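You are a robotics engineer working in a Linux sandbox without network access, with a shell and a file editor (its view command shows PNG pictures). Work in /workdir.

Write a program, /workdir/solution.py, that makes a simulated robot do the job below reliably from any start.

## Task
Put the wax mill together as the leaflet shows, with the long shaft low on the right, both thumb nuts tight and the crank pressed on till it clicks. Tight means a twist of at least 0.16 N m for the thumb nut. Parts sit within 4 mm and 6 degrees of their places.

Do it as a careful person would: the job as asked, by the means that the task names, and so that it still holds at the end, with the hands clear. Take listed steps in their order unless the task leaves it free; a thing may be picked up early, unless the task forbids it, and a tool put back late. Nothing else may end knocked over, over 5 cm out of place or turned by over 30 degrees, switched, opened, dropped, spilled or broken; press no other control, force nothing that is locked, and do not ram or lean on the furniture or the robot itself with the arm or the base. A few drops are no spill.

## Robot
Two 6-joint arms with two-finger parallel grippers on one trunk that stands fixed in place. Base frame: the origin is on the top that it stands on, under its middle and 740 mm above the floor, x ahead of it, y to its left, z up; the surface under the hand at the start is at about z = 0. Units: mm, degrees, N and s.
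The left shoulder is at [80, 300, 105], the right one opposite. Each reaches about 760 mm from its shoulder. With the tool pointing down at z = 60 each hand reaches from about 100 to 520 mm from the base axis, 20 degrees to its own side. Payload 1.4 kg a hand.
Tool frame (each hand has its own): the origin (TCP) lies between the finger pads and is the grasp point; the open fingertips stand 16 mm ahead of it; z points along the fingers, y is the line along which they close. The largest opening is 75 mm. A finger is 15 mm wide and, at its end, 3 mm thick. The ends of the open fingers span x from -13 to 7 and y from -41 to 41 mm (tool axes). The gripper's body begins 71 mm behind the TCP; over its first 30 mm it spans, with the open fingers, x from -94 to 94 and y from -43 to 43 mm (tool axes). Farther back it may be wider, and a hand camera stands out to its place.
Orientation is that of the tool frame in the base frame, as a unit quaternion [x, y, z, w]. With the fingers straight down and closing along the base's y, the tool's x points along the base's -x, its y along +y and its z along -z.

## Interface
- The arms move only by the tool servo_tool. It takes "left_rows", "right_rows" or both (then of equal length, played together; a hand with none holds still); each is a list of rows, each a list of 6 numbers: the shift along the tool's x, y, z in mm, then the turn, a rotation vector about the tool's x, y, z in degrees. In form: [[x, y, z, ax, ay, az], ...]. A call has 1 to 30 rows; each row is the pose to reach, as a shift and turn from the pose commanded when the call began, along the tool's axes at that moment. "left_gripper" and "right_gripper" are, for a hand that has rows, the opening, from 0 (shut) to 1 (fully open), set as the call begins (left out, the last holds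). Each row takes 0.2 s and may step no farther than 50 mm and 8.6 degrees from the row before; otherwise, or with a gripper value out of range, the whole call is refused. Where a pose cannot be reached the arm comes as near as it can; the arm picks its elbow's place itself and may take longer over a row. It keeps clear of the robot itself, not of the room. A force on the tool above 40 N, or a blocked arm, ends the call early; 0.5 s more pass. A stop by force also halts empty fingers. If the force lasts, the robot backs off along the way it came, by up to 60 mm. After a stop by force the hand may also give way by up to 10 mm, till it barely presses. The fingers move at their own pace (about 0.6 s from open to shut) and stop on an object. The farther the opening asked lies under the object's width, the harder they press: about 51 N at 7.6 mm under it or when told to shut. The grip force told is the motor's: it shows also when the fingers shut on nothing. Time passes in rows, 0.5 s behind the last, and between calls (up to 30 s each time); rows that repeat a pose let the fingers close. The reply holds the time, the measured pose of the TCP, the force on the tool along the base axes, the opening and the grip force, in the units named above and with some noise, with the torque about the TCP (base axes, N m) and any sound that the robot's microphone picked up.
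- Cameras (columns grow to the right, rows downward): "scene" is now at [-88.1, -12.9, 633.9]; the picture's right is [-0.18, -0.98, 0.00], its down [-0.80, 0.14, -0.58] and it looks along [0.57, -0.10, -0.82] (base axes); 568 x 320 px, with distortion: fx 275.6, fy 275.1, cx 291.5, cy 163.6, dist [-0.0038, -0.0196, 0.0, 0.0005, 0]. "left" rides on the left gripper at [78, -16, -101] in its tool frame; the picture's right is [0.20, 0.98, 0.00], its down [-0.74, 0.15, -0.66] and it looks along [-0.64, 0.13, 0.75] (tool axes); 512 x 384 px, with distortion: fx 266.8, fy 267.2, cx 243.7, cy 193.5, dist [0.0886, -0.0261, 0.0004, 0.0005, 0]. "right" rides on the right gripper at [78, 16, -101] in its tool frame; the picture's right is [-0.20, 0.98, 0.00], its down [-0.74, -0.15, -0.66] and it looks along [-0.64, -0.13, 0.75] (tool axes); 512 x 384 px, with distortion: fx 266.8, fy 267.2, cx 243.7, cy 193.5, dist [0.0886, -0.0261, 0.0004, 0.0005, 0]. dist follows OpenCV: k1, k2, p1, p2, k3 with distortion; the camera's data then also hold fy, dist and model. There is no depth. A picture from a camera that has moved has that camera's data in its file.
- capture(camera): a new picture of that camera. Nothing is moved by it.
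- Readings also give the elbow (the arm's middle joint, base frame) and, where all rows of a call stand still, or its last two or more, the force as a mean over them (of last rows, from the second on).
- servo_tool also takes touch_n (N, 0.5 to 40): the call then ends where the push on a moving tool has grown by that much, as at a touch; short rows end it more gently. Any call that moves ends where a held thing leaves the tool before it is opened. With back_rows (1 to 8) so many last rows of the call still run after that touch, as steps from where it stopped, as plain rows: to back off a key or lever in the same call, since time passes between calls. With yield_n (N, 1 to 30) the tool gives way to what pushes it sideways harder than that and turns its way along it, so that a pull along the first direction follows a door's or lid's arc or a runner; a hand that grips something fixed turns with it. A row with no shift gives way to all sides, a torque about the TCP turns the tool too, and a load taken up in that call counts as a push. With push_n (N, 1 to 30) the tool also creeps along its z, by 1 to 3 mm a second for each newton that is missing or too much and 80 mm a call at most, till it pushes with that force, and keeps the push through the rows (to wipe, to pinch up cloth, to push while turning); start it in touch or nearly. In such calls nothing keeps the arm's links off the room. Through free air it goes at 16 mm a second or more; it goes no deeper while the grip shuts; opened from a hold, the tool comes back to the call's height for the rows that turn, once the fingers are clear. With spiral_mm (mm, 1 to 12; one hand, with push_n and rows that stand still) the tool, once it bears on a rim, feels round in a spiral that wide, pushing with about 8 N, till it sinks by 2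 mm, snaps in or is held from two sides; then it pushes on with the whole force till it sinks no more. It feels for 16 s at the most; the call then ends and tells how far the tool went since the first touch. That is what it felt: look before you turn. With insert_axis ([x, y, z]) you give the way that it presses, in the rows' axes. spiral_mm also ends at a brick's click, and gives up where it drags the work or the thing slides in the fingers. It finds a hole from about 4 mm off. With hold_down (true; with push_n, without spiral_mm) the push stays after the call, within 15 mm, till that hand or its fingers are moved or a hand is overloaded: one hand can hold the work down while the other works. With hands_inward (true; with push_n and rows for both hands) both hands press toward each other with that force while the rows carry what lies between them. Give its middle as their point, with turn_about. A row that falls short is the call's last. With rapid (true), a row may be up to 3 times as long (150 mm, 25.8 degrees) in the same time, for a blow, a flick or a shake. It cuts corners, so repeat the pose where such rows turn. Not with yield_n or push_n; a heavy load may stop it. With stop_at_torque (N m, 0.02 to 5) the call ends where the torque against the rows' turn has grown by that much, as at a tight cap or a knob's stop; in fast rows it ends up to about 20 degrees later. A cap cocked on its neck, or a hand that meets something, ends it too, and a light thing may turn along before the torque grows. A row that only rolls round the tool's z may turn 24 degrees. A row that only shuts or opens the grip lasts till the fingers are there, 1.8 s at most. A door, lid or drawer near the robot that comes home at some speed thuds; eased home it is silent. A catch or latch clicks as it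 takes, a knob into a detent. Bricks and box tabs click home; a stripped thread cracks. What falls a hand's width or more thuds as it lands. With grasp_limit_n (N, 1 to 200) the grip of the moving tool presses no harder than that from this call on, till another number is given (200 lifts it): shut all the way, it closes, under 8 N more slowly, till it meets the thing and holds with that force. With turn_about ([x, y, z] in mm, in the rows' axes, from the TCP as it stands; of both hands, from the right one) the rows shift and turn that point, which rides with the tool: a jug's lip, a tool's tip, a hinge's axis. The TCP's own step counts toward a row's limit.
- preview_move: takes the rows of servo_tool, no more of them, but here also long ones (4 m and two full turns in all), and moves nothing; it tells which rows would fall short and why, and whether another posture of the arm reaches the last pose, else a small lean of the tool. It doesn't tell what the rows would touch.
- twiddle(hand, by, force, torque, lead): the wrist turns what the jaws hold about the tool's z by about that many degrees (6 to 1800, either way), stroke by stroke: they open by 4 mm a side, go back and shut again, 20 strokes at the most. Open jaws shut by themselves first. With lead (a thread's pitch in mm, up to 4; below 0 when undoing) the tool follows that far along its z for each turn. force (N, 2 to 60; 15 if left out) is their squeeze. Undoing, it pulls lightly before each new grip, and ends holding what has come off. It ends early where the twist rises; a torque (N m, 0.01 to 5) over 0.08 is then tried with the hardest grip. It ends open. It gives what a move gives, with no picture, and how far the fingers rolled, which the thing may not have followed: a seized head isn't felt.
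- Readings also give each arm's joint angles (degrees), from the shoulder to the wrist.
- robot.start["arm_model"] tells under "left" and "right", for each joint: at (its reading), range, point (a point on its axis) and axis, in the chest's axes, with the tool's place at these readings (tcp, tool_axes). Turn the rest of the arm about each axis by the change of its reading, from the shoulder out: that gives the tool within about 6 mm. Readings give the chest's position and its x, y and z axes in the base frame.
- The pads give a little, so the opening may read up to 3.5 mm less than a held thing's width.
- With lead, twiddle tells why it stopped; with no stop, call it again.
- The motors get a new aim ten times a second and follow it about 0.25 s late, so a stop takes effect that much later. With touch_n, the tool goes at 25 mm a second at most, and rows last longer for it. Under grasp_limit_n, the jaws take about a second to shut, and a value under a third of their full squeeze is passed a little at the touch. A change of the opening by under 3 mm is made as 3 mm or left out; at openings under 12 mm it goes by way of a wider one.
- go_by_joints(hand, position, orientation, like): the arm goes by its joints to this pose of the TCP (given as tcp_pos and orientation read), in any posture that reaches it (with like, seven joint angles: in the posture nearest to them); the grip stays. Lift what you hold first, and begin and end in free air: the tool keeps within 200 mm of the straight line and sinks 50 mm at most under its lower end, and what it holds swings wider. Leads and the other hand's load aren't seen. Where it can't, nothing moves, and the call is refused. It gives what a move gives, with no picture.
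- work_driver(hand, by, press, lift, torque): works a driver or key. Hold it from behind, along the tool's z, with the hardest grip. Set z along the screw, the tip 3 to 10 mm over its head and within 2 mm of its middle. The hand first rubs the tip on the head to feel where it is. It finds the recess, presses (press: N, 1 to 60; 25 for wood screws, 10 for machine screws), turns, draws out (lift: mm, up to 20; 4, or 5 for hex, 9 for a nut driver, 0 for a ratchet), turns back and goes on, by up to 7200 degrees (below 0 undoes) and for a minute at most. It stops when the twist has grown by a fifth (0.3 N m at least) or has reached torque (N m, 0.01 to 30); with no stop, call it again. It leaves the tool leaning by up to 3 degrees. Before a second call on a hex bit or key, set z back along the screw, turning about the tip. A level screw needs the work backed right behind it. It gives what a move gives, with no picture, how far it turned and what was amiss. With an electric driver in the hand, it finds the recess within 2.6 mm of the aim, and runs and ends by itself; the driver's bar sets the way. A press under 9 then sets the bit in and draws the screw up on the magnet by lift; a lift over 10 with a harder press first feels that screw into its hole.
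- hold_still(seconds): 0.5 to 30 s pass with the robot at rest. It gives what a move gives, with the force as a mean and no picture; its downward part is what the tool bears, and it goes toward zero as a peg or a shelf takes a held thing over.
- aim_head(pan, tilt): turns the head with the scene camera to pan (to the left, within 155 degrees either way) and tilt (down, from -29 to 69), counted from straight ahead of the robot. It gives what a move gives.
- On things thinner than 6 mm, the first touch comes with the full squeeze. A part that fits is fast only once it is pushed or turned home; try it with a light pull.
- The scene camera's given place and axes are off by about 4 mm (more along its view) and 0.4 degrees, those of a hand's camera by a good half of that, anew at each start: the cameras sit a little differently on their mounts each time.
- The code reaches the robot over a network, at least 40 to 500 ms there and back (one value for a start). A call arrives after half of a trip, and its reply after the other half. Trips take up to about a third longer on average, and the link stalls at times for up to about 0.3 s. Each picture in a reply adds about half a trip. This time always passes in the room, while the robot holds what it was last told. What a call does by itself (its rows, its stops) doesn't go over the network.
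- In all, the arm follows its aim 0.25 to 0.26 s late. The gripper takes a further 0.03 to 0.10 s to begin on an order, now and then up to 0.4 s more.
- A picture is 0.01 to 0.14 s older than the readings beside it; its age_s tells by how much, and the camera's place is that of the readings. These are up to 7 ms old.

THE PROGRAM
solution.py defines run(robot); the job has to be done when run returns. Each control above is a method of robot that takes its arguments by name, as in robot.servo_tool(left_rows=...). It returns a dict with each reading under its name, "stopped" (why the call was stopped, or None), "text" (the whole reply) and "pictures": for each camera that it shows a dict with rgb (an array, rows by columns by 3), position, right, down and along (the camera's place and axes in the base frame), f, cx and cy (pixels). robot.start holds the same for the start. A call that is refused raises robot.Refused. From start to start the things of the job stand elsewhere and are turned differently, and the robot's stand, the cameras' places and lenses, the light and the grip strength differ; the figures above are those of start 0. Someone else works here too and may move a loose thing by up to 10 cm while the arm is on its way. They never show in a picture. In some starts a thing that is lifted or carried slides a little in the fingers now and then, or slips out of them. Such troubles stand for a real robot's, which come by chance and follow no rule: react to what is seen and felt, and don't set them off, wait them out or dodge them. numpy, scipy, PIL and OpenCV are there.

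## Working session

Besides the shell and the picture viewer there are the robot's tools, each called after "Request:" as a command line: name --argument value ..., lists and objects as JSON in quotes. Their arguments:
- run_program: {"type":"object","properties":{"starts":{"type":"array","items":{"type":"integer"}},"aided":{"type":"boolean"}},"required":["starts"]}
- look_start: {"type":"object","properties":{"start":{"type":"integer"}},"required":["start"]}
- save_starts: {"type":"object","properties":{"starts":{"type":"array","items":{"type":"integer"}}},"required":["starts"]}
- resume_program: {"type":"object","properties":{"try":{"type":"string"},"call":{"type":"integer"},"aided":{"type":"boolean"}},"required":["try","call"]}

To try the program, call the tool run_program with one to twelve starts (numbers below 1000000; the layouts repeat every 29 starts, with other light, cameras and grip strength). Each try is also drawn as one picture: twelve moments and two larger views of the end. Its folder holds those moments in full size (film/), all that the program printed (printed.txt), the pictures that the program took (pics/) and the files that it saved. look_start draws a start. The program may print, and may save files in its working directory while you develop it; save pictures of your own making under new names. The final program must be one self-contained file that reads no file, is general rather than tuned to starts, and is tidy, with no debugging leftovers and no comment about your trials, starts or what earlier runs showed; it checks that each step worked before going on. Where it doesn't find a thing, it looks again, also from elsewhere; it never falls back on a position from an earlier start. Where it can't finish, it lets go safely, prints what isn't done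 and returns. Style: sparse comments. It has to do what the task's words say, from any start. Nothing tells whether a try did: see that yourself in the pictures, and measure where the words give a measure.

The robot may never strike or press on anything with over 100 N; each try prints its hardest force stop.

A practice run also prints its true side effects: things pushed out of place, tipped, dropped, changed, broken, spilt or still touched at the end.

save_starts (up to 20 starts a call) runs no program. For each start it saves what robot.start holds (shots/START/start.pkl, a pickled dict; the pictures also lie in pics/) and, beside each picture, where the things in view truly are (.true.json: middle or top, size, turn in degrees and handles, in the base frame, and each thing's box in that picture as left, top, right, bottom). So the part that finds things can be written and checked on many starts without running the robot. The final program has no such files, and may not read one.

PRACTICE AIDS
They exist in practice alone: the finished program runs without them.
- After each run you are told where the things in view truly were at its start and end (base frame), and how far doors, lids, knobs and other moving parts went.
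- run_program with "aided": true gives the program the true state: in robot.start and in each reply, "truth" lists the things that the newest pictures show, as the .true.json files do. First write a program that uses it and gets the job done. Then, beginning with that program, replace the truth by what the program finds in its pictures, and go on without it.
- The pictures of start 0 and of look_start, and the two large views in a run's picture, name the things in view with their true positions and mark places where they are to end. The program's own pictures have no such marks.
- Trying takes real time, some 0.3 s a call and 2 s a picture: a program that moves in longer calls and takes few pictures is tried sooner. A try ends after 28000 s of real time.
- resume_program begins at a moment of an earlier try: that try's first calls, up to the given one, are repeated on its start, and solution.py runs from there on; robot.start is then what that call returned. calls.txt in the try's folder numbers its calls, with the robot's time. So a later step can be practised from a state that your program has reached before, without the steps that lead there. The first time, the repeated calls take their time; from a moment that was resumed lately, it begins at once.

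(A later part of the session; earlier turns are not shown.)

```bash
cd /workdir; cat src/a_geom.py src/b_*.py src/c_parts.py
```

```text
"""Assembles the wax mill with two arms, guided by model edges fitted to the camera pictures."""
import dataclasses
import functools
import itertools

import cv2
import numpy as np
from scipy import ndimage
from scipy.spatial import ConvexHull
from scipy.spatial.transform import Rotation

HANDS = ("left", "right")
EX, EY, EZ = np.eye(3)
inv, norm = np.linalg.inv, np.linalg.norm


# ---------------------------------------------------------------- geometry

def skew(v):
    return np.array([[0, -v[2], v[1]], [v[2], 0, -v[0]], [-v[1], v[0], 0.0]])


def rot(v):
    """Rotation matrix of a rotation vector in degrees."""
    v = np.radians(v)
    a = np.sqrt(v @ v)
    if a < 1e-12:
        return np.eye(3)
    k = skew(v / a)
    return np.eye(3) + np.sin(a) * k + (1 - np.cos(a)) * k @ k


def rotvec(R):
    return np.degrees(cv2.Rodrigues(np.ascontiguousarray(R[:3, :3]))[0].ravel())


def pose(p=(0, 0, 0), R=None):
    T = np.eye(4)
    T[:3, 3] = p
    if R is not None:
        T[:3, :3] = R
    return T


def flat(x, y, z=0.0, yaw=0.0):
    return pose((x, y, z), rot(EZ * yaw))


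def twist(d):
    return pose(d[:3], rot(np.asarray(d[3:], float)))


def untwist(T):
    return np.r_[T[:3, 3], rotvec(T)]


def apply(T, X):
    return np.asarray(X, float) @ T[:3, :3].T + T[:3, 3]


def shifted(T, v):
    return pose(v) @ T


def turned(T, v, about):
    R = rot(np.asarray(v, float))
    return pose(about - R @ about, R) @ T


def adjoint(T):
    """Carries a small motion (mm, degrees) given in frame T over to T's parent."""
    R = T[:3, :3]
    return np.block([[R, skew(T[:3, 3]) @ R * np.pi / 180], [np.zeros((3, 3)), R]])


def spread(sigmas, T=np.eye(4)):
    A = adjoint(T)
    return A @ np.diag(np.square(sigmas, dtype=float)) @ A.T


def planar(T, shift, turn):
    """The doubt, in its own axes, of a pose that can only slide and turn on the table."""
    return spread([shift, shift, 0.1, 0.1, 0.1, turn], pose(R=T[:3, :3].T))


def yaw_of(T):
    return np.degrees(np.arctan2(T[1, 0], T[0, 0]))


def wrap(a, period=360.0):
    return (a + period / 2) % period - period / 2


def tool_axes(yaw, pitch, roll=0.0):
    """Fingers down, leaning by pitch toward the heading yaw, the camera trailing."""
    return rot(EZ * yaw) @ rot(EX * roll) @ rot(-EY * pitch) @ np.diag([-1.0, 1, -1])


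def between(A, B, t):
    return pose(A[:3, 3] + t * (B[:3, 3] - A[:3, 3]), rot(t * rotvec(B @ inv(A))) @ A[:3, :3])
from a_geom import *


# ---------------------------------------------------------------- shapes

def box(x, y, z):
    return np.array(list(itertools.product(x, y, z)), float)


def prism(outline, span, axis):
    """An outline in the two other axes, drawn out along one axis."""
    return np.array([np.insert(np.array(p, float), axis, s) for s in span for p in outline])


def lathe(profile, axis, at=(0, 0, 0), n=24):
    """Rings (radius, place on the axis) turned about an axis."""
    a = np.arange(n) * 2 * np.pi / n
    return np.vstack([prism(np.c_[r * np.cos(a), r * np.sin(a)], [s], axis) for r, s in profile]) + at


def mirrored(V, axis):
    return V * (1 - 2 * np.eye(3)[axis])


class Shape:
    """A union of convex pieces (material, corners), with drawn rings (material, corners, normal)."""

    def __init__(self, pieces, rings=()):
        self.pieces = pieces
        planes, first, material, group, edges, corners = [], [], [], [], [], []
        for name, V in pieces:
            hull = ConvexHull(V)
            eq = hull.equations
            same = np.abs((eq[:, None] - eq[None]) * [30, 30, 30, 1]).max(2) < 0.02
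            keep, face = np.unique(same.argmax(1), return_inverse=True)
            n0, v0 = len(planes), len(corners)
            smooth = np.arange(len(keep))
            for i, (tri, near) in enumerate(zip(hull.simplices, hull.neighbors)):
                for k, j in enumerate(near):
                    if face[i] < face[j]:
                        sharp = eq[i, :3] @ eq[j, :3] < 0.94
                        edges.append((*(np.delete(tri, k) + v0), face[i] + n0, face[j] + n0, sharp))
                        if not sharp:
                            smooth[smooth == smooth[face[j]]] = smooth[face[i]]
            first.append(n0)
            planes += list(eq[keep])
            group += list(smooth + n0)
            material += [name] * len(keep)
            corners += list(V)
        self.solid = len(planes)
        for name, V, n in rings:
            v0, f = len(corners), len(planes)
            edges += [(v0 + k, v0 + (k + 1) % len(V), f, f, 2) for k in range(len(V))]
            planes.append(np.r_[n, -np.dot(n, V[0])])
            material.append(name)
            corners += list(V)
        self.planes, self.first, self.group = np.array(planes), np.array(first), np.array(group)
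        self.material, self.edges, self.corners = np.array(material), np.array(edges, int), np.array(corners)
        self.low, self.high = self.corners.min(0), self.corners.max(0)
        self.spans = list(zip(first, first[1:] + [self.solid]))
        self.boxes = np.array([[V.min(0), V.max(0)] for _, V in pieces])

    def cast(self, origin, D):
        """Distance along each ray to the first face that it meets, and that face."""
        depth, face = np.full(len(D), np.inf), np.full(len(D), -1)
        D = np.where(np.abs(D) < 1e-9, 1e-9, D)
        for (a, b), bounds in zip(self.spans, self.boxes):
            t = (bounds - origin)[:, None] / D
            rays = np.flatnonzero(t.min(0).max(1) <= t.max(0).min(1))
            if not len(rays):
                continue
            P = self.planes[a:b]
            slope = D[rays] @ P[:, :3].T
            t = -(P[:, :3] @ origin + P[:, 3]) / np.where(slope == 0, 1e-12, slope)
            entry = np.where(slope < 0, t, -np.inf)
            t0 = entry.max(1)
            hit = (t0 < np.where(slope >= 0, t, np.inf).min(1)) & (t0 > 0) & (t0 < depth[rays])
            depth[rays[hit]], face[rays[hit]] = t0[hit], a + entry[hit].argmax(1)
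        return depth, face

    def distance(self, X, within=40.0):
        """A lower bound of each point's distance from the shape, negative inside it."""
        d = np.full(len(X), within)
        close = np.flatnonzero(((X > self.low - within) & (X < self.high + within)).all(1))
        if len(close):
            P = self.planes[:self.solid]
            faces = np.maximum.reduceat(P[:, :3] @ X[close].T + P[:, 3:], self.first)
            d[close] = np.minimum(faces.min(0), within)
        return d

    def skin(self, step):
        """Points spread over the surface."""
        X = []
        for _, V in self.pieces:
            for a, b, c in V[ConvexHull(V).simplices]:
                n = int(max(norm(b - a), norm(c - a), norm(c - b)) / step * 1.5) + 1
                X += [a + (b - a) * i / n + (c - a) * j / n for i in range(n + 1) for j in range(n + 1 - i)]
        X = np.array(X)
        X = X[np.argsort(-norm(X - X.mean(0), axis=1))]
        return X[np.unique(np.round(X / step), axis=0, return_index=True)[1]]
from b_shape import *


# ---------------------------------------------------------------- the parts, in the mill's axes (x away, y left)

CHEEK_Y, STUD_X, PIN_X = 71.0, 24.0, -67.0
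BASE_TOP, SLOT_FOOT, BRACKET_TOP, CHEEK_TOP, STUD_TOP = 12.0, 82.0, 102.0, 165.0, 187.5
SHAFT_Z, BLOCK_Z, BRIDGE_Z, NUT_Z, SHOULDER_Y = 90.0, 142.0, 172.0, 180.0, -93.5


def ring(radius, axis, at):
    return lathe([(radius, 0)], axis, at, 16)


def make_frame():
    prong = np.vstack([box((8.35, 40), (62, 80), (SLOT_FOOT, CHEEK_TOP - 4.5)), box((11.4, 37), (65, 77), [CHEEK_TOP])])
    side = [prism([(-52, BASE_TOP), (52, BASE_TOP), (40, SLOT_FOOT), (-40, SLOT_FOOT)], (62, 80), 1),
            prong, mirrored(prong, 0),
            prism([(-40, BRACKET_TOP), (-88, BRACKET_TOP), (-88, 95), (-40, 70)], (64, 78), 1)]
    rib = prism([(29.6, BASE_TOP), (36, BASE_TOP), (36, 19.5), (34, 19.5)], (-40, 40), 1)
    base = np.vstack([box((-59.3, 59.3), (-99.3, 99.3), (1.2, 10.3)), box((-57.8, 57.8), (-97.8, 97.8), (0, 11.8))])
    pieces = [("green", V) for V in [base, rib, mirrored(rib, 0), *side, *(mirrored(V, 1) for V in side)]]
    for s in (1, -1):
        pieces += [("steel", lathe([(3.8, CHEEK_TOP), (3.8, STUD_TOP)], 2, (s * STUD_X, s * CHEEK_Y, 0))),
                   ("steel", lathe([(3, BRACKET_TOP), (3, 113), (1.2, 117)], 2, (PIN_X, s * CHEEK_Y, 0)))]
    return Shape(pieces)


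def make_cradle():
    wall = [box((-70, 70), (63.6, 77.6), (3, 22))]
    wall += [box(x, (63.6, 77.6), (22, 36)) for x in ((-70, -54), (-36, 36), (54, 70))]
    return Shape([("wood", V) for V in [box((-69, 69), (-83.4, 83.4), (0, 3)), *wall, *(mirrored(V, 1) for V in wall)]])


def make_roller(long):
    pieces = [[(21.3, -56), (22, -55.3), (22, 55.3), (21.3, 56)], [(13, 56), (13, 59)], [(13, -56), (13, -59)],
              [(8, 59), (8, 81)], [(8, -59), (8, -81 - 12.5 * long)]]
    if long:
        pieces.append([(6, -93.5), (6, -106.5), (4.2, -109.5)])
    return Shape([("steel", lathe(p, 1)) for p in pieces])


def make_trough():
    side, end = box((26, 28.8), (-57.7, 57.7), (0, 46)), box((-26, 26), (54.9, 57.7), (0, 46))
    floor = box((-26, 26), (-54.9, 54.9), (0, 4))
    return Shape([("copper", V) for V in (side, mirrored(side, 0), end, mirrored(end, 1), floor)])


def make_block():
    flange = box((-12.75, 12.75), (9.65, 13.3), (6.1, 29.7))
    core = np.vstack([box((-8.1, 8.1), (-9.65, 9.65), (2.8, 29.7)), box((-5.7, 5.7), (-9.65, 9.65), [0])])
    return Shape([("brass", V) for V in (flange, mirrored(flange, 1), core)])


def make_bridge():
    grip = np.vstack([box((-6.5, 6.5), (-29, 29), (7.8, 25.5)), box((-4.3, 4.3), (-26.8, 26.8), [27.7])])
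    return Shape([("red", box((-34.8, 34.8), (-85.8, 85.8), (0, 7.8))), ("red", grip)],
                 [("red", ring(4.7, 2, (s * STUD_X, s * CHEEK_Y, 7.8)), EZ) for s in (1, -1)])


def make_board():
    return Shape([("brown", box((-23.85, 23.85), (-83.9, 83.9), (0, 11.7)))],
                 [("brown", ring(3.4, 2, (0, s * CHEEK_Y, 11.7)), EZ) for s in (1, -1)])


def make_nut():
    return Shape([("iron", lathe([(15, 5), (15, 17)], 2)), ("iron", lathe([(8.6, 0), (8.6, 5)], 2))],
                 [("iron", ring(4.2, 2, (0, 0, 17)), EZ)])


def make_crank():
    """Its origin is the mouth of the socket; the arm lies along x."""
    grip = lathe([(9.7, -24.8), (13, -31), (13, -70), (10.1, -74.8)], 1, (57.7, 0, 0))
    return Shape([("iron", lathe([(13, -24), (13, 0)], 1)), ("iron", box((10, 65), (-24, -18), (-7.7, 7.7))),
                  ("wood", grip)], [("iron", ring(7.6, 1, (0, 0, 0)), EY)])


def make_fingers(opening):
    layers = [box((7, -3.5), (0, 2.2), [15]), box((7, -29), (1.4, 6.6), [-13]), box((7, -62), (3.2, 23), [-49]),
              box((7, -94), (3.6, 24), (-58, -69))]
    return [("finger", (np.vstack(pair) + EY * opening / 2) * [1, s, 1])
            for s in (1, -1) for pair in zip(layers, layers[1:])]


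def plain(*pieces):
    return Shape([("robot", V) for V in pieces])


def make_hand(side):
    camera = box((-11, 11), (-11, 11), (-11, 11)) @ (rot(-EZ * side * 11.5) @ rot(-EY * 41)).T + (92.5, -side * 19, -118)
    stalk = np.r_[box([-20], (-side * 2, -side * 14), (-131, -120)), box([86], (-side * 13, -side * 23), (-129, -118))]
    return plain(PALM.corners, lathe([(31, -96), (31, -195)], 2, (-44, 0, 0), 8), stalk, camera)


SHAPES = dict(frame=make_frame(), cradle=make_cradle(), trough=make_trough(), long=make_roller(True),
              short=make_roller(False), block=make_block(), bridge=make_bridge(), board=make_board(), nut=make_nut(),
              crank=make_crank(), leaflet=Shape([("paper", prism([(-96, 0), (42, 265), (96, 0)], (-210, 210), 1))]))
IN_CRADLE = dict(long=pose((-45, 0, 30)), short=pose((45, 0, 30)))
SHAPES["rack"] = Shape(SHAPES["cradle"].pieces + [(name, apply(T, V)) for kind, T in IN_CRADLE.items()
                                                  for name, V in SHAPES[kind].pieces])
FINGERS = [Shape(make_fingers(0)[:3]), Shape(make_fingers(0)[3:])]
OPEN_FINGERS = Shape([make_fingers(75)[k] for k in (0, 1, 3, 4)])
SHAPES["tips"] = OPEN_FINGERS
PALM = plain(box((-92, 7), (-41, 41), (-96, -68)))
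HAND = {hand: make_hand(side) for hand, side in zip(HANDS, (1, -1))}
LINKS = [plain(box((-36, 36), (-36, 36), (-30, 200)), box((-45, 45), (-54, 54), (190, 305))),
         plain(prism([(-35, -30), (35, -30), (33, 280), (-33, 280), (-85, 0)], (-38, 38), 1)),
         plain(box((-48, 48), (-36, 36), (0, 105)))]
ARM_FOOT = plain(box((-38, 38), (-102, 102), (0, 5)), lathe([(39, 0), (39, 60), (48, 75), (48, 140)], 2, n=12))
HEAD_POLE = plain(lathe([(58, 0), (58, 30)], 2, n=10), np.r_[box((-40, 40), (-40, 40), [30]), box((-190, -115), (-30, 30), [520])])


def fingers(opening):
    return [(FINGERS[0], pose((0, opening / 2, 0))), (FINGERS[1], pose((0, -opening / 2, 0)))]


# The sides that a part may lie on, as its axis that then points up, the proper one first.
SIDES = dict(block=(EZ, EX, EY, -EZ), nut=(EZ, EX, -EZ), trough=(EZ, EY, EX, -EZ), crank=(EZ, -EZ))
ROUND = dict(long=EY, short=EY, nut=EZ)


def lowest(kind, T):
    return apply(T, SHAPES[kind].corners)[:, 2].min()


def lying(kind, up=EZ):
    """The pose of a part that lies with one axis up and its middle over the origin."""
    shape = SHAPES[kind]
    T = pose(R=rot(90 * (np.cross(up, EZ) if up[2] == 0 else EX * (1 - up[2]))))
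    return shifted(T, -np.r_[apply(T, (shape.low + shape.high) / 2)[:2], lowest(kind, T)])


def on_table(kind, T):
    """The nearest pose in which a part rests on the table."""
    up, axis = T[2, :3], ROUND.get(kind, np.zeros(3))
    side = up * (1 - axis) if axis.any() and abs(up @ axis) < 0.7 else up * (np.abs(up) == np.abs(up).max())
    for _ in range(3):
        T = turned(T, np.degrees(np.cross(T[:3, :3] @ side / norm(side), EZ)), T[:3, 3])
    return shifted(T, -EZ * lowest(kind, T))
```

```bash
cd /workdir; cat src/d_vision.py src/e_arm.py src/f_world.py
```

```text
from c_parts import *


# ---------------------------------------------------------------- pictures

# Bounds of log(red / green), log(blue / green) and log brightness, each against the table top's.
COLOURS = dict(green=[(-3, -0.15), (-0.7, 0.45), (-3.5, 0.4)],
               copper=[(0.35, 3), (-3, -0.3), (-3.5, 0.4)],
               brass=[(0.08, 0.75), (-3, -0.38), (-3, 0.4)],
               red=[(0.55, 3), (-0.4, 0.6), (-3, 0.4)],
               brown=[(0.13, 0.6), (-0.45, 0.2), (-3, -0.6)],
               iron=[(-0.3, 0.12), (-0.1, 0.6), (-4, -0.75)],
               steel=[(-0.3, 0.08), (0.04, 0.6), (-1.2, 1)],
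               wood=[(0.02, 0.45), (-0.8, -0.1), (-1.3, 0.5)])
SOFTNESS = np.array([0.03, 0.04, 0.1], np.float32)
PALLOR = np.array([2.2, 2.2, 1], np.float32)
SURE_COLOURS = ("green", "copper", "brass", "red", "brown", "iron")


def likeness(tint, material):
    low, high = np.array(COLOURS[material], np.float32).T
    room = (np.minimum(tint - low, high - tint) / SOFTNESS).min(-1)
    return 0.5 + 0.5 * np.tanh(room / 2)


class View:
    """One picture with its lens; poses given to it are in the camera's frame."""

    def __init__(self, picture):
        self.rgb = np.asarray(picture["rgb"], np.float32)
        self.size = np.array(self.rgb.shape[1::-1])
        self.f = np.array([picture["f"], picture.get("fy", picture["f"])])
        self.centre = np.array([picture["cx"], picture["cy"]])
        self.dist = np.array(picture.get("dist", np.zeros(5)), float)
        axes = np.c_[picture["right"], picture["down"], picture["along"]]
        self.pose = pose(picture["position"], Rotation.from_matrix(axes).as_matrix())
        self.tone = cv2.GaussianBlur(np.sqrt(self.rgb + 6) * 16, (0, 0), 0.6)
        mix = np.array([[1, -1, 0], [0, -1, 1], [1 / 3, 1 / 3, 1 / 3]], np.float32)
        self.tint = cv2.transform(np.log(cv2.GaussianBlur(self.rgb, (0, 0), 0.7) + 3), mix)

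    def project(self, X):
        xy = X[..., :2] / np.maximum(X[..., 2:], 1.0)
        r = np.minimum((xy ** 2).sum(-1, keepdims=True), 2.2)
        k1, k2, p1, p2, k3 = self.dist
        cross = 2 * xy[..., :1] * xy[..., 1:]
        xy = xy * (1 + r * (k1 + r * (k2 + r * k3))) + cross * [p1, p2] + (r + 2 * xy ** 2) * [p2, p1]
        return xy * self.f + self.centre

    def rays(self, uv):
        K = np.array([[self.f[0], 0, self.centre[0]], [0, self.f[1], self.centre[1]], [0, 0, 1]])
        xy = cv2.undistortPoints(np.asarray(uv, float).reshape(-1, 1, 2), K, self.dist)[:, 0]
        return np.c_[xy, np.ones(len(xy))]

    def inside(self, uv, margin=0):
        return ((uv >= margin) & (uv <= self.size - 1 - margin)).all(-1)

    def may_show(self, shape, T):
        X = apply(T, box(*zip(shape.low, shape.high)))
        slack = X[:, 2:] * (self.size / 2 + 40) / self.f
        return not ((X[:, :2] > slack).all(0) | (X[:, :2] < -slack).all(0)).any() and X[:, 2].max() > 0

    def mask(self, bodies, materials=()):
        """Zero where none of the bodies is; else one, or the number of the listed material."""
        M = np.zeros(self.rgb.shape[:2], np.uint8)
        for shape, T in bodies:
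            X = apply(T, shape.corners)
            uv, first = np.int32(np.round(np.clip(self.project(X), -2000, 2000) * 8)), 0
            for name, V in shape.pieces:
                own = slice(first, first + len(V))
                first += len(V)
                if X[own, 2].min() > 5 and (name in materials or not materials):
                    value = materials.index(name) + 1 if materials else 1
                    cv2.fillConvexPoly(M, cv2.convexHull(uv[own]), value, shift=3)
        return M

    @staticmethod
    def cast(bodies, D):
        """Depth, surface number, material and plane of what each ray meets first."""
        depth, surface = np.full(len(D), np.inf), np.full(len(D), -1)
        material, plane = np.full(len(D), "", "U8"), np.zeros((len(D), 4))
        for k, (shape, T) in enumerate(bodies):
            t, face = shape.cast(inv(T)[:3, 3], D @ T[:3, :3])
            hit = t < depth
            face = face[hit]
            depth[hit], surface[hit] = t[hit], shape.group[face] + 1000 * k
            material[hit], plane[hit] = shape.material[face], shape.planes[face] @ inv(T)
        return depth, surface, material, plane

    def outline(self, shape, T, others=(), step=4.0, skip=()):
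        """Points on the shape's visible edges, with the materials on both sides of each."""
        i, j, f, g, sharp = shape.edges.T
        front = shape.planes @ inv(T)[:, 3] > 0
        C = apply(T, shape.corners)
        use = (front[f] != front[g]) | (front[f] & (sharp > 0))
        use = np.flatnonzero(use & (np.minimum(C[i, 2], C[j, 2]) > 10) & ~np.isin(shape.material[f], skip))
        length = np.minimum(norm(self.project(C[i[use]]) - self.project(C[j[use]]), axis=1), 600)
        count = np.diff(np.r_[0, np.floor(np.cumsum(length) / step)]).astype(int)
        edge = np.repeat(use, count)
        t = np.concatenate([(np.arange(n) + 0.5) / max(n, 1) for n in count] + [[]])[:, None]
        X = C[i[edge]] * (1 - t) + C[j[edge]] * t
        uv = self.project(X)
        n = (self.project(X + 0.01 * (C[j[edge]] - C[i[edge]])) - uv)[:, ::-1] * [1, -1]
        n /= norm(n, axis=1, keepdims=True) + 1e-12
        ok = self.inside(uv, 4)
        edge, t, X, uv, n = edge[ok], t[ok], X[ok], uv[ok], n[ok]
        if not len(X):
            return None
        D = X / X[:, 2:]
        side = np.c_[n / self.f, np.zeros(len(n))]
        rays = np.vstack([D + s * side for s in (0, -0.4, 0.4, -2.2, 2.2)])
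        depth, surface, material, plane = (a.reshape(5, len(X), *a.shape[1:])
                                           for a in self.cast([(shape, T), *others], rays))
        ring = sharp[edge] == 2
        own = (surface[1:3] >= 0) & (surface[1:3] < 1000)
        crease = (plane[1, :, :3] * plane[2, :, :3]).sum(1) < 0.95
        differ = crease | (np.abs(plane[1, :, 3] - plane[2, :, 3]) > 8) | (material[1] != material[2])
        ok = (depth[0] > X[:, 2] - 0.7) & own.any(0) & (differ | ring)
        ok &= (depth[1:3].min(0) > X[:, 2] - 6) & (np.abs(depth[1:3] - X[:, 2]).min(0) < 8)
        ok &= (material[1] == material[3]) & (material[2] == material[4])
        lone = (surface[1] == surface[3]) & (surface[2] == surface[4])
        ok &= lone | (material[1] != material[2])
        if ok.sum() < 6:
            return None
        return dict(X=apply(inv(T), X[ok]), uv=uv[ok], n=n[ok], sides=material[1:3, ok], edge=edge[ok], t=t[ok],
                    weight=np.where(lone[ok], 1.0, 0.4))

    def sample(self, image, uv):
        uv = uv.astype(np.float32)
        return cv2.remap(image, uv[..., 0], uv[..., 1], cv2.INTER_LINEAR, borderMode=cv2.BORDER_REPLICATE)

    def peaks(self, e, reach, count=6):
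        """The places across each edge point that look most like that edge, and how much they do."""
        s = np.arange(-2 * reach - 5, 2 * reach + 6) / 2
        line = e["uv"][:, None] + s[:, None] * e["n"][:, None]
        along = e["n"][:, None, ::-1] * [1, -1]
        tone = sum(self.sample(self.tone, line + k * along) for k in (-1.2, 0, 1.2)) / 3
        step = tone[:, 5:-3] - tone[:, 3:-5]
        grey = step.mean(2, keepdims=True)
        S = np.sqrt(grey[..., 0] ** 2 + 2 * ((step - grey) ** 2).sum(2))
        worth = S ** 2 / (S ** 2 + 20)
        tint = self.sample(self.tint, line)
        for material in SURE_COLOURS:
            rows = np.flatnonzero((e["sides"] == material).any(0))
            if len(rows):
                p = likeness(tint[rows], material)
                pale = np.maximum(p, likeness(tint[rows] * PALLOR, material))
                a, b = (e["sides"][k, rows, None] == material for k in (0, 1))
                fits = np.where(a, pale[:, :-8], 1 - 0.75 * p[:, :-8]) * np.where(b, pale[:, 8:], 1 - 0.75 * p[:, 8:])
                worth[rows] *= 0.1 + 0.9 * fits
        a, b, c = S[:, :-2], S[:, 1:-1], S[:, 2:]
        worth = np.where((b >= a) & (b > c) & self.inside(line[:, 5:-5], 1), worth[:, 1:-1], 0)
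        place = s[5:-5] + np.clip(0.25 * (a - c) / np.minimum(a - 2 * b + c, -1e-6), -0.25, 0.25)
        best = np.argsort(-worth * (1 + 0.002 * b), 1)[:, :count]
        return np.take_along_axis(place, best, 1), np.take_along_axis(worth, best, 1)

    def slopes(self, e, T):
        """Pixels that each edge point moves across its edge for a small motion of the shape."""
        X = apply(T, e["X"])
        g = np.stack([((self.project(X + 0.01 * a) - self.project(X)) * e["n"]).sum(1) for a in T[:3, :3].T], 1) * 100
        return np.c_[g, np.cross(e["X"], g) * np.pi / 180]

    def fit(self, shape, T, cov, others=()):
        """Moves a shape, whose pose is known within cov, onto its edges.

        Returns the motion, its covariance, the share of the edges that was met and their length in pixels."""
        firm, d, doubt = inv(cov), np.zeros(6), cov
        extent = np.ptp(np.clip(self.project(apply(T, shape.corners)), 0, self.size), axis=0).sum()
        step = float(np.clip(extent / 70, 1.5, 6))
        for turn in range(4):
            now = T @ twist(d)
            e = self.outline(shape, now, others, step)
            if e is None:
                return np.zeros(6), cov, 0.0, 0.0
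            J = self.slopes(e, now)
            sigma = np.sqrt(((J @ doubt) * J).sum(1)).max()
            reach = int(np.clip(2.6 * sigma + 3, 4, 60))
            place, worth = self.peaks(e, reach, min(reach // 2 + 2, 9))
            weight = e["weight"] * min(step / 4, 40 / e["weight"].sum())
            moves = np.zeros((1, 6))
            if sigma > 1.5:
                moves = np.random.default_rng(turn).multivariate_normal(np.zeros(6), doubt * 1.3, 3000)
                moves[:300] *= 0.3
                s = np.arange(-reach, reach + 1)
                blur = np.clip(sigma / 5, 1.2, 3.5)
                table = (worth[..., None] * np.exp(-0.5 * ((s - place[..., None]) / blur) ** 2)).max(1)
                index = np.clip(np.rint(moves @ J.T).astype(int) + reach, 0, 2 * reach)
                score = table[np.arange(len(J)), index] @ weight - 0.2 * (((d + moves) @ firm) * (d + moves)).sum(1)
                moves = moves[np.argsort(-score)[:24]]
            for width in np.geomspace(np.clip(sigma / 3, 1.2, 4), 0.7, 9):
                miss = place - (moves @ J.T)[..., None]
                near = worth * np.exp(-0.5 * (miss / width) ** 2)
                share = near / (near.sum(2, keepdims=True) + 0.2) * (weight / width ** 2)[:, None]
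                H = (J.T * share.sum(2)[:, None]) @ J + firm
                pull = (share * miss).sum(2) @ J - (d + moves) @ firm
                moves = moves + np.linalg.solve(H, pull[..., None])[..., 0]
            met = (worth * np.exp(-0.5 * (place - (moves @ J.T)[..., None]) ** 2 / 1.2)).max(2)
            best = np.argmax(met @ weight - 0.2 * (((d + moves) @ firm) * (d + moves)).sum(1))
            d = untwist(twist(d) @ twist(moves[best]))
            doubt = 2 * inv(H[best]) + 0.01 * cov
            if turn and np.abs(J @ moves[best]).max() < 1:
                break
        return d, inv(H[best]), met[best] @ weight / weight.sum(), len(J) * step
from d_vision import *


# ---------------------------------------------------------------- arm geometry

UPPER_ARM, FOREARM, ELBOW_BEND, WRIST_LINK = 264.0, 252.3, 13.76, 74.1
SHOULDER = np.array([20.0, 105.0])
TCP_OFFSET = np.array([44.2, 0, 166.2])
JOINT_LOW, JOINT_HIGH = np.array([[-146, -88, 2, -88, -88, -118], [146, 118, 175, 88, 88, 118]])


def spins(axis, angles):
    """Poses turned about one of the axes by each of the angles."""
    a = np.radians(angles)
    i, j = (axis + 1) % 3, (axis + 2) % 3
    T = np.tile(np.eye(4), np.shape(a) + (1, 1))
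    T[..., i, i] = T[..., j, j] = np.cos(a)
    T[..., j, i], T[..., i, j] = np.sin(a), -np.sin(a)
    return T


def forward(base, q):
    """The poses of upper arm, forearm, wrist and tool."""
    tilt = np.cumsum(q[..., 1:4], -1) - [0, ELBOW_BEND, 0]
    links = spins(2, q[..., :1]) @ spins(1, tilt)
    tool = links[..., 2, :, :] @ spins(0, q[..., 4]) @ spins(2, q[..., 5])
    pan = np.radians(q[..., 0])
    at = np.stack([base[0] + SHOULDER[0] * np.cos(pan), base[1] + SHOULDER[0] * np.sin(pan), SHOULDER[1] + 0 * pan], -1)
    for k, length in enumerate((UPPER_ARM, FOREARM, WRIST_LINK)):
        links[..., k, :3, 3] = at
        at = at + length * links[..., k, :3, 2]
    tool[..., :3, 3] = at + tool[..., :3, :3] @ TCP_OFFSET
    return tool, links


def backward(base, T):
    """Joint angles of tool poses, and the room in degrees that is left to the nearest limit."""
    x, y, z = np.moveaxis(T[..., :3, 3] - T[..., :3, :3] @ TCP_OFFSET - [*base, 0], -1, 0)
    pan = np.arctan2(y, x)
    c, s = np.cos(pan)[..., None], np.sin(pan)[..., None]
    out, across = c * T[..., 0, :3] + s * T[..., 1, :3], c * T[..., 1, :3] - s * T[..., 0, :3]
    tilt = np.arctan2(out[..., 2], T[..., 2, 2]) % (2 * np.pi)
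    radius = np.hypot(x, y)
    r, z = radius - WRIST_LINK * np.sin(tilt) - SHOULDER[0], z - WRIST_LINK * np.cos(tilt) - SHOULDER[1]
    cosine = (r * r + z * z - UPPER_ARM ** 2 - FOREARM ** 2) / (2 * UPPER_ARM * FOREARM)
    bend = np.arccos(np.clip(cosine, -1, 1))
    lift = np.arctan2(r, z) - np.arctan2(FOREARM * np.sin(bend), UPPER_ARM + FOREARM * np.cos(bend))
    q = np.degrees(np.stack([pan, lift, bend, tilt - lift - bend, -np.arcsin(np.clip(across[..., 2], -1, 1)),
                             np.arctan2(across[..., 0], across[..., 1])], -1))
    q += np.array([0, 0, ELBOW_BEND, -ELBOW_BEND, 0, 0])
    room = np.minimum(q - JOINT_LOW, JOINT_HIGH - q).min(-1)
    unusual = np.minimum(np.minimum(np.degrees(bend) - 20, (radius - 60) / 3), 76 - np.abs(q[..., 4]))
    return q, np.minimum(room, unusual)
from e_arm import *


# ---------------------------------------------------------------- what is known of arms and things

# Errors of an arm: six joint offsets, the give of three joints, what is left at the tool, the camera's mount.
OFFSETS, GIVE, REST, MOUNT = slice(0, 6), slice(6, 9), slice(9, 15), slice(15, 21)
REST_SIGMA = np.array([1.2, 1.2, 1.2, 0.3, 0.3, 0.3])
ARM_SIGMA = np.r_[[1.6] * 6, [0.12] * 3, REST_SIGMA, [2.0] * 3, [0.3] * 3]
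HEAD_SIGMA = np.r_[[0] * 15, 3, 3, 6, [0.4] * 3]
MASS = dict(long=0.3, short=0.3, trough=0.1, bridge=0.1, board=0.05, crank=0.1)


class Thing:
    """Its pose is in the base frame or, while it is held, in that tool's frame."""

    def __init__(self, kind, T):
        self.kind, self.shape, self.T = kind, SHAPES[kind], T
        self.hand, self.grasp, self.fitted = None, None, False


class Arm:
    def __init__(self, hand, start):
        self.hand, self.side = hand, 1 if hand == "left" else -1
        self.base = (np.array(start["arm_model"][hand]["point"][0]) + start["chest position"])[:2]
        self.errors, self.load, self.way_out = np.zeros(21), None, []
        self.errors[GIVE] = 0.12
        self.parked = np.array([15.0 * self.side, -30, 90, 70, 0, 0])
        self.take_readings(start)
        self.aim = self.read
        self.mount = inv(self.read) @ View(start["pictures"][hand]).pose

    def take_readings(self, reply):
        R = Rotation.from_quat(reply[self.hand + "_orientation"]).as_matrix()
        self.read, self.opening = pose(reply[self.hand + "_tcp_pos"], R), reply[self.hand + "_opening"]
        self.force, self.torque = (np.array(reply[self.hand + k]) for k in ("_force", "_wrist_torque"))
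        self.squeeze = reply[self.hand + "_gripper_force"]

    def offsets(self, q, errors):
        """True less read joint angles; the pitch joints give under the weight that they carry."""
        tool, links = forward(self.base, q)
        out = np.array([*rot(EZ * q[0])[:2, 0], 0])
        r = np.r_[links[:, :3, 3] @ out, apply(tool, [(-44.2, 0, -166.2), (-44, 0, -100), (0, 0, 0)]) @ out]
        at = np.r_[(r[:3] + r[1:4]) / 2, r[3:]]
        mass = np.array([1.2, 1.0, 0.4, 0.4, 0.7, MASS.get(self.load.kind, 0) if self.load else 0])
        torque = [mass[k:] @ (at[k:] - r[k]) * 9.81e-3 for k in range(3)]
        return errors[OFFSETS] + np.r_[0, errors[GIVE] * torque, 0, 0]

    def true(self, read=None, errors=None):
        errors = self.errors if errors is None else errors
        q = backward(self.base, self.read if read is None else read)[0]
        return forward(self.base, q + self.offsets(q, errors))[0] @ twist(errors[REST])

    def as_read(self, T):
        q = backward(self.base, T @ inv(twist(self.errors[REST])))[0]
        return forward(self.base, q - self.offsets(q - self.offsets(q, self.errors), self.errors))[0]

    def camera(self, given, errors):
        return self.true(given @ inv(self.mount), errors) @ self.mount @ twist(errors[MOUNT])

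    def joints(self):
        return backward(self.base, self.true())[0]

    def bodies(self, q=None):
        tool, links = forward(self.base, self.joints() if q is None else q)
        hand = [(HAND[self.hand], tool)] + [(shape, tool @ T) for shape, T in fingers(self.opening)]
        return hand + list(zip(LINKS, links))


class Head:
    hand = "scene"

    def __init__(self):
        self.errors = np.zeros(21)

    @staticmethod
    def camera(given, errors):
        return given @ twist(errors[MOUNT])


class World:
    """A Kalman filter over the errors of arms and cameras and the poses of the things."""

    def __init__(self, start):
        self.arms, self.head = [Arm(hand, start) for hand in HANDS], Head()
        self.things, self.slots, self.cov, self.white = [], {}, np.zeros((0, 0)), {}
        self.last_seen, self.fallen = {}, set()
        for arm in self.arms:
            self.assume(arm, np.diag(ARM_SIGMA ** 2))
        self.assume(self.head, np.diag(HEAD_SIGMA ** 2))
        self.fixtures = [(ARM_FOOT, flat(*arm.base)) for arm in self.arms] + [(HEAD_POLE, np.eye(4))]

    def assume(self, key, cov):
        if key not in self.slots:
            self.slots[key] = np.arange(len(cov)) + len(self.cov)
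            self.cov = np.pad(self.cov, (0, len(cov)))
        i = self.slots[key]
        self.cov[i] = self.cov[:, i] = 0
        self.cov[np.ix_(i, i)] = cov

    def loosen(self, key, cov, part=slice(None)):
        i = self.slots[key][part]
        self.cov[np.ix_(i, i)] += cov

    def travelled(self, arm, way):
        keep, i = np.exp(-way / 200), self.slots[arm][REST]
        arm.errors[REST] *= keep
        self.cov[i] *= keep
        self.cov[:, i] *= keep
        self.loosen(arm, np.diag(REST_SIGMA ** 2) * (1 - keep ** 2), REST)

    def lay(self, thing, T, shift, turn):
        """Takes the thing to lie on the table, within so many mm and degrees."""
        thing.T, thing.hand = T, None
        self.assume(thing, planar(T, shift, turn))
        if thing not in self.things:
            self.things.append(thing)

    def attach(self, thing, T, sigmas):
        """Takes the thing to sit in the mill, so that it shares the doubt of the frame's pose."""
        thing.T, thing.hand = T, None
        self.assume(thing, spread(sigmas))
        i, j, A = self.slots[thing], self.slots[self.frame], adjoint(inv(T) @ self.frame.T)
        self.cov[i] += A @ self.cov[j]
        self.cov[:, i] += self.cov[:, j] @ A.T

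    def forget(self, thing):
        self.things.remove(thing)
        self.last_seen[thing.kind] = self.place(thing)[:3, 3]
        if thing.hand:
            thing.hand.load = None
            self.fallen.add(thing.kind)

    def of_kind(self, *kinds):
        return [t for t in self.things if t.kind in kinds]

    @property
    def frame(self):
        return self.of_kind("frame")[0]

    @staticmethod
    def place(thing):
        return thing.T if thing.hand is None else thing.hand.true() @ thing.T

    def shot(self, eye, picture):
        """A picture, with its colours set against the table's."""
        view = View(picture)
        view.eye = eye
        uv = np.stack(np.meshgrid(*(np.arange(3, n, 6) for n in view.size)), -1).reshape(-1, 2)
        X = self.table_points(view, uv)
        bare = (X[:, 0] > -100) & (X[:, 0] < 700) & (np.abs(X[:, 1]) < 600)
        bare &= view.mask(self.in_view(view))[uv[:, 1], uv[:, 0]] == 0
        tint = view.tint[uv[bare, 1], uv[bare, 0]]
        if len(tint) > 400:
            self.white[eye] = np.median(tint[tint[:, 2] > np.percentile(tint[:, 2], 30)], 0)
        view.tint -= self.white.get(eye, 0)
        return view

    @staticmethod
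    def table_points(view, uv, height=0.0):
        C = view.eye.camera(view.pose, view.eye.errors)
        D = view.rays(uv) @ C[:3, :3].T
        return C[:3, 3] + D * (height - C[2, 3]) / np.minimum(D[:, 2:], -1e-3)

    def seen_from(self, view, thing, errors):
        eye = view.eye
        if thing.hand is eye:
            return inv(eye.mount @ twist(errors[MOUNT])) @ thing.T
        return inv(eye.camera(view.pose, errors)) @ self.place(thing)

    def in_view(self, view, but=None):
        """Everything that may hide something, in the camera's frame."""
        eye = view.eye
        bodies = [(t.shape, self.seen_from(view, t, eye.errors)) for t in self.things if t is not but]
        C = inv(eye.camera(view.pose, eye.errors))
        robot = self.fixtures + [body for arm in self.arms if arm is not eye for body in arm.bodies()]
        bodies += [(shape, C @ T) for shape, T in robot]
        if eye is not self.head:
            C = inv(eye.mount @ twist(eye.errors[MOUNT]))
            bodies += [(shape, C @ T) for shape, T in fingers(eye.opening) + [(PALM, np.eye(4))]]
        return [(shape, T) for shape, T in bodies if view.may_show(shape, T)]

    def match(self, view, thing, others=None):
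        """Fits a thing to a picture without taking the result over."""
        eye = view.eye
        T = self.seen_from(view, thing, eye.errors)
        G = np.zeros((6, len(self.cov)))
        for k, i in enumerate(self.slots[eye]):
            if self.cov[i, i] > 0:
                G[:, i] = untwist(inv(T) @ self.seen_from(view, thing, eye.errors + 0.02 * np.eye(21)[k])) * 50
        G[:, self.slots[thing]] = np.eye(6)
        before = G @ self.cov @ G.T + np.diag([0.2, 0.2, 0.2, 0.05, 0.05, 0.05]) ** 2
        others = self.in_view(view, thing) if others is None else others
        d, after, share, length = view.fit(thing.shape, T, before, others)
        return dict(G=G, before=before, after=after, d=d, share=share, length=length)

    def accept(self, m):
        gain = self.cov @ m["G"].T @ inv(m["before"])
        self.cov -= gain @ (m["before"] - m["after"]) @ gain.T
        change = gain @ m["d"]
        for key, i in self.slots.items():
            if isinstance(key, Thing):
                key.T = key.T @ twist(change[i])
            else:
                key.errors += change[i]

    def observe(self, view, thing, least=0.45):
        """Takes over what the picture shows of a thing; tells whether it was there."""
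        m = self.match(view, thing)
        if m["share"] > least:
            self.accept(m)
        return m["share"] > least
```

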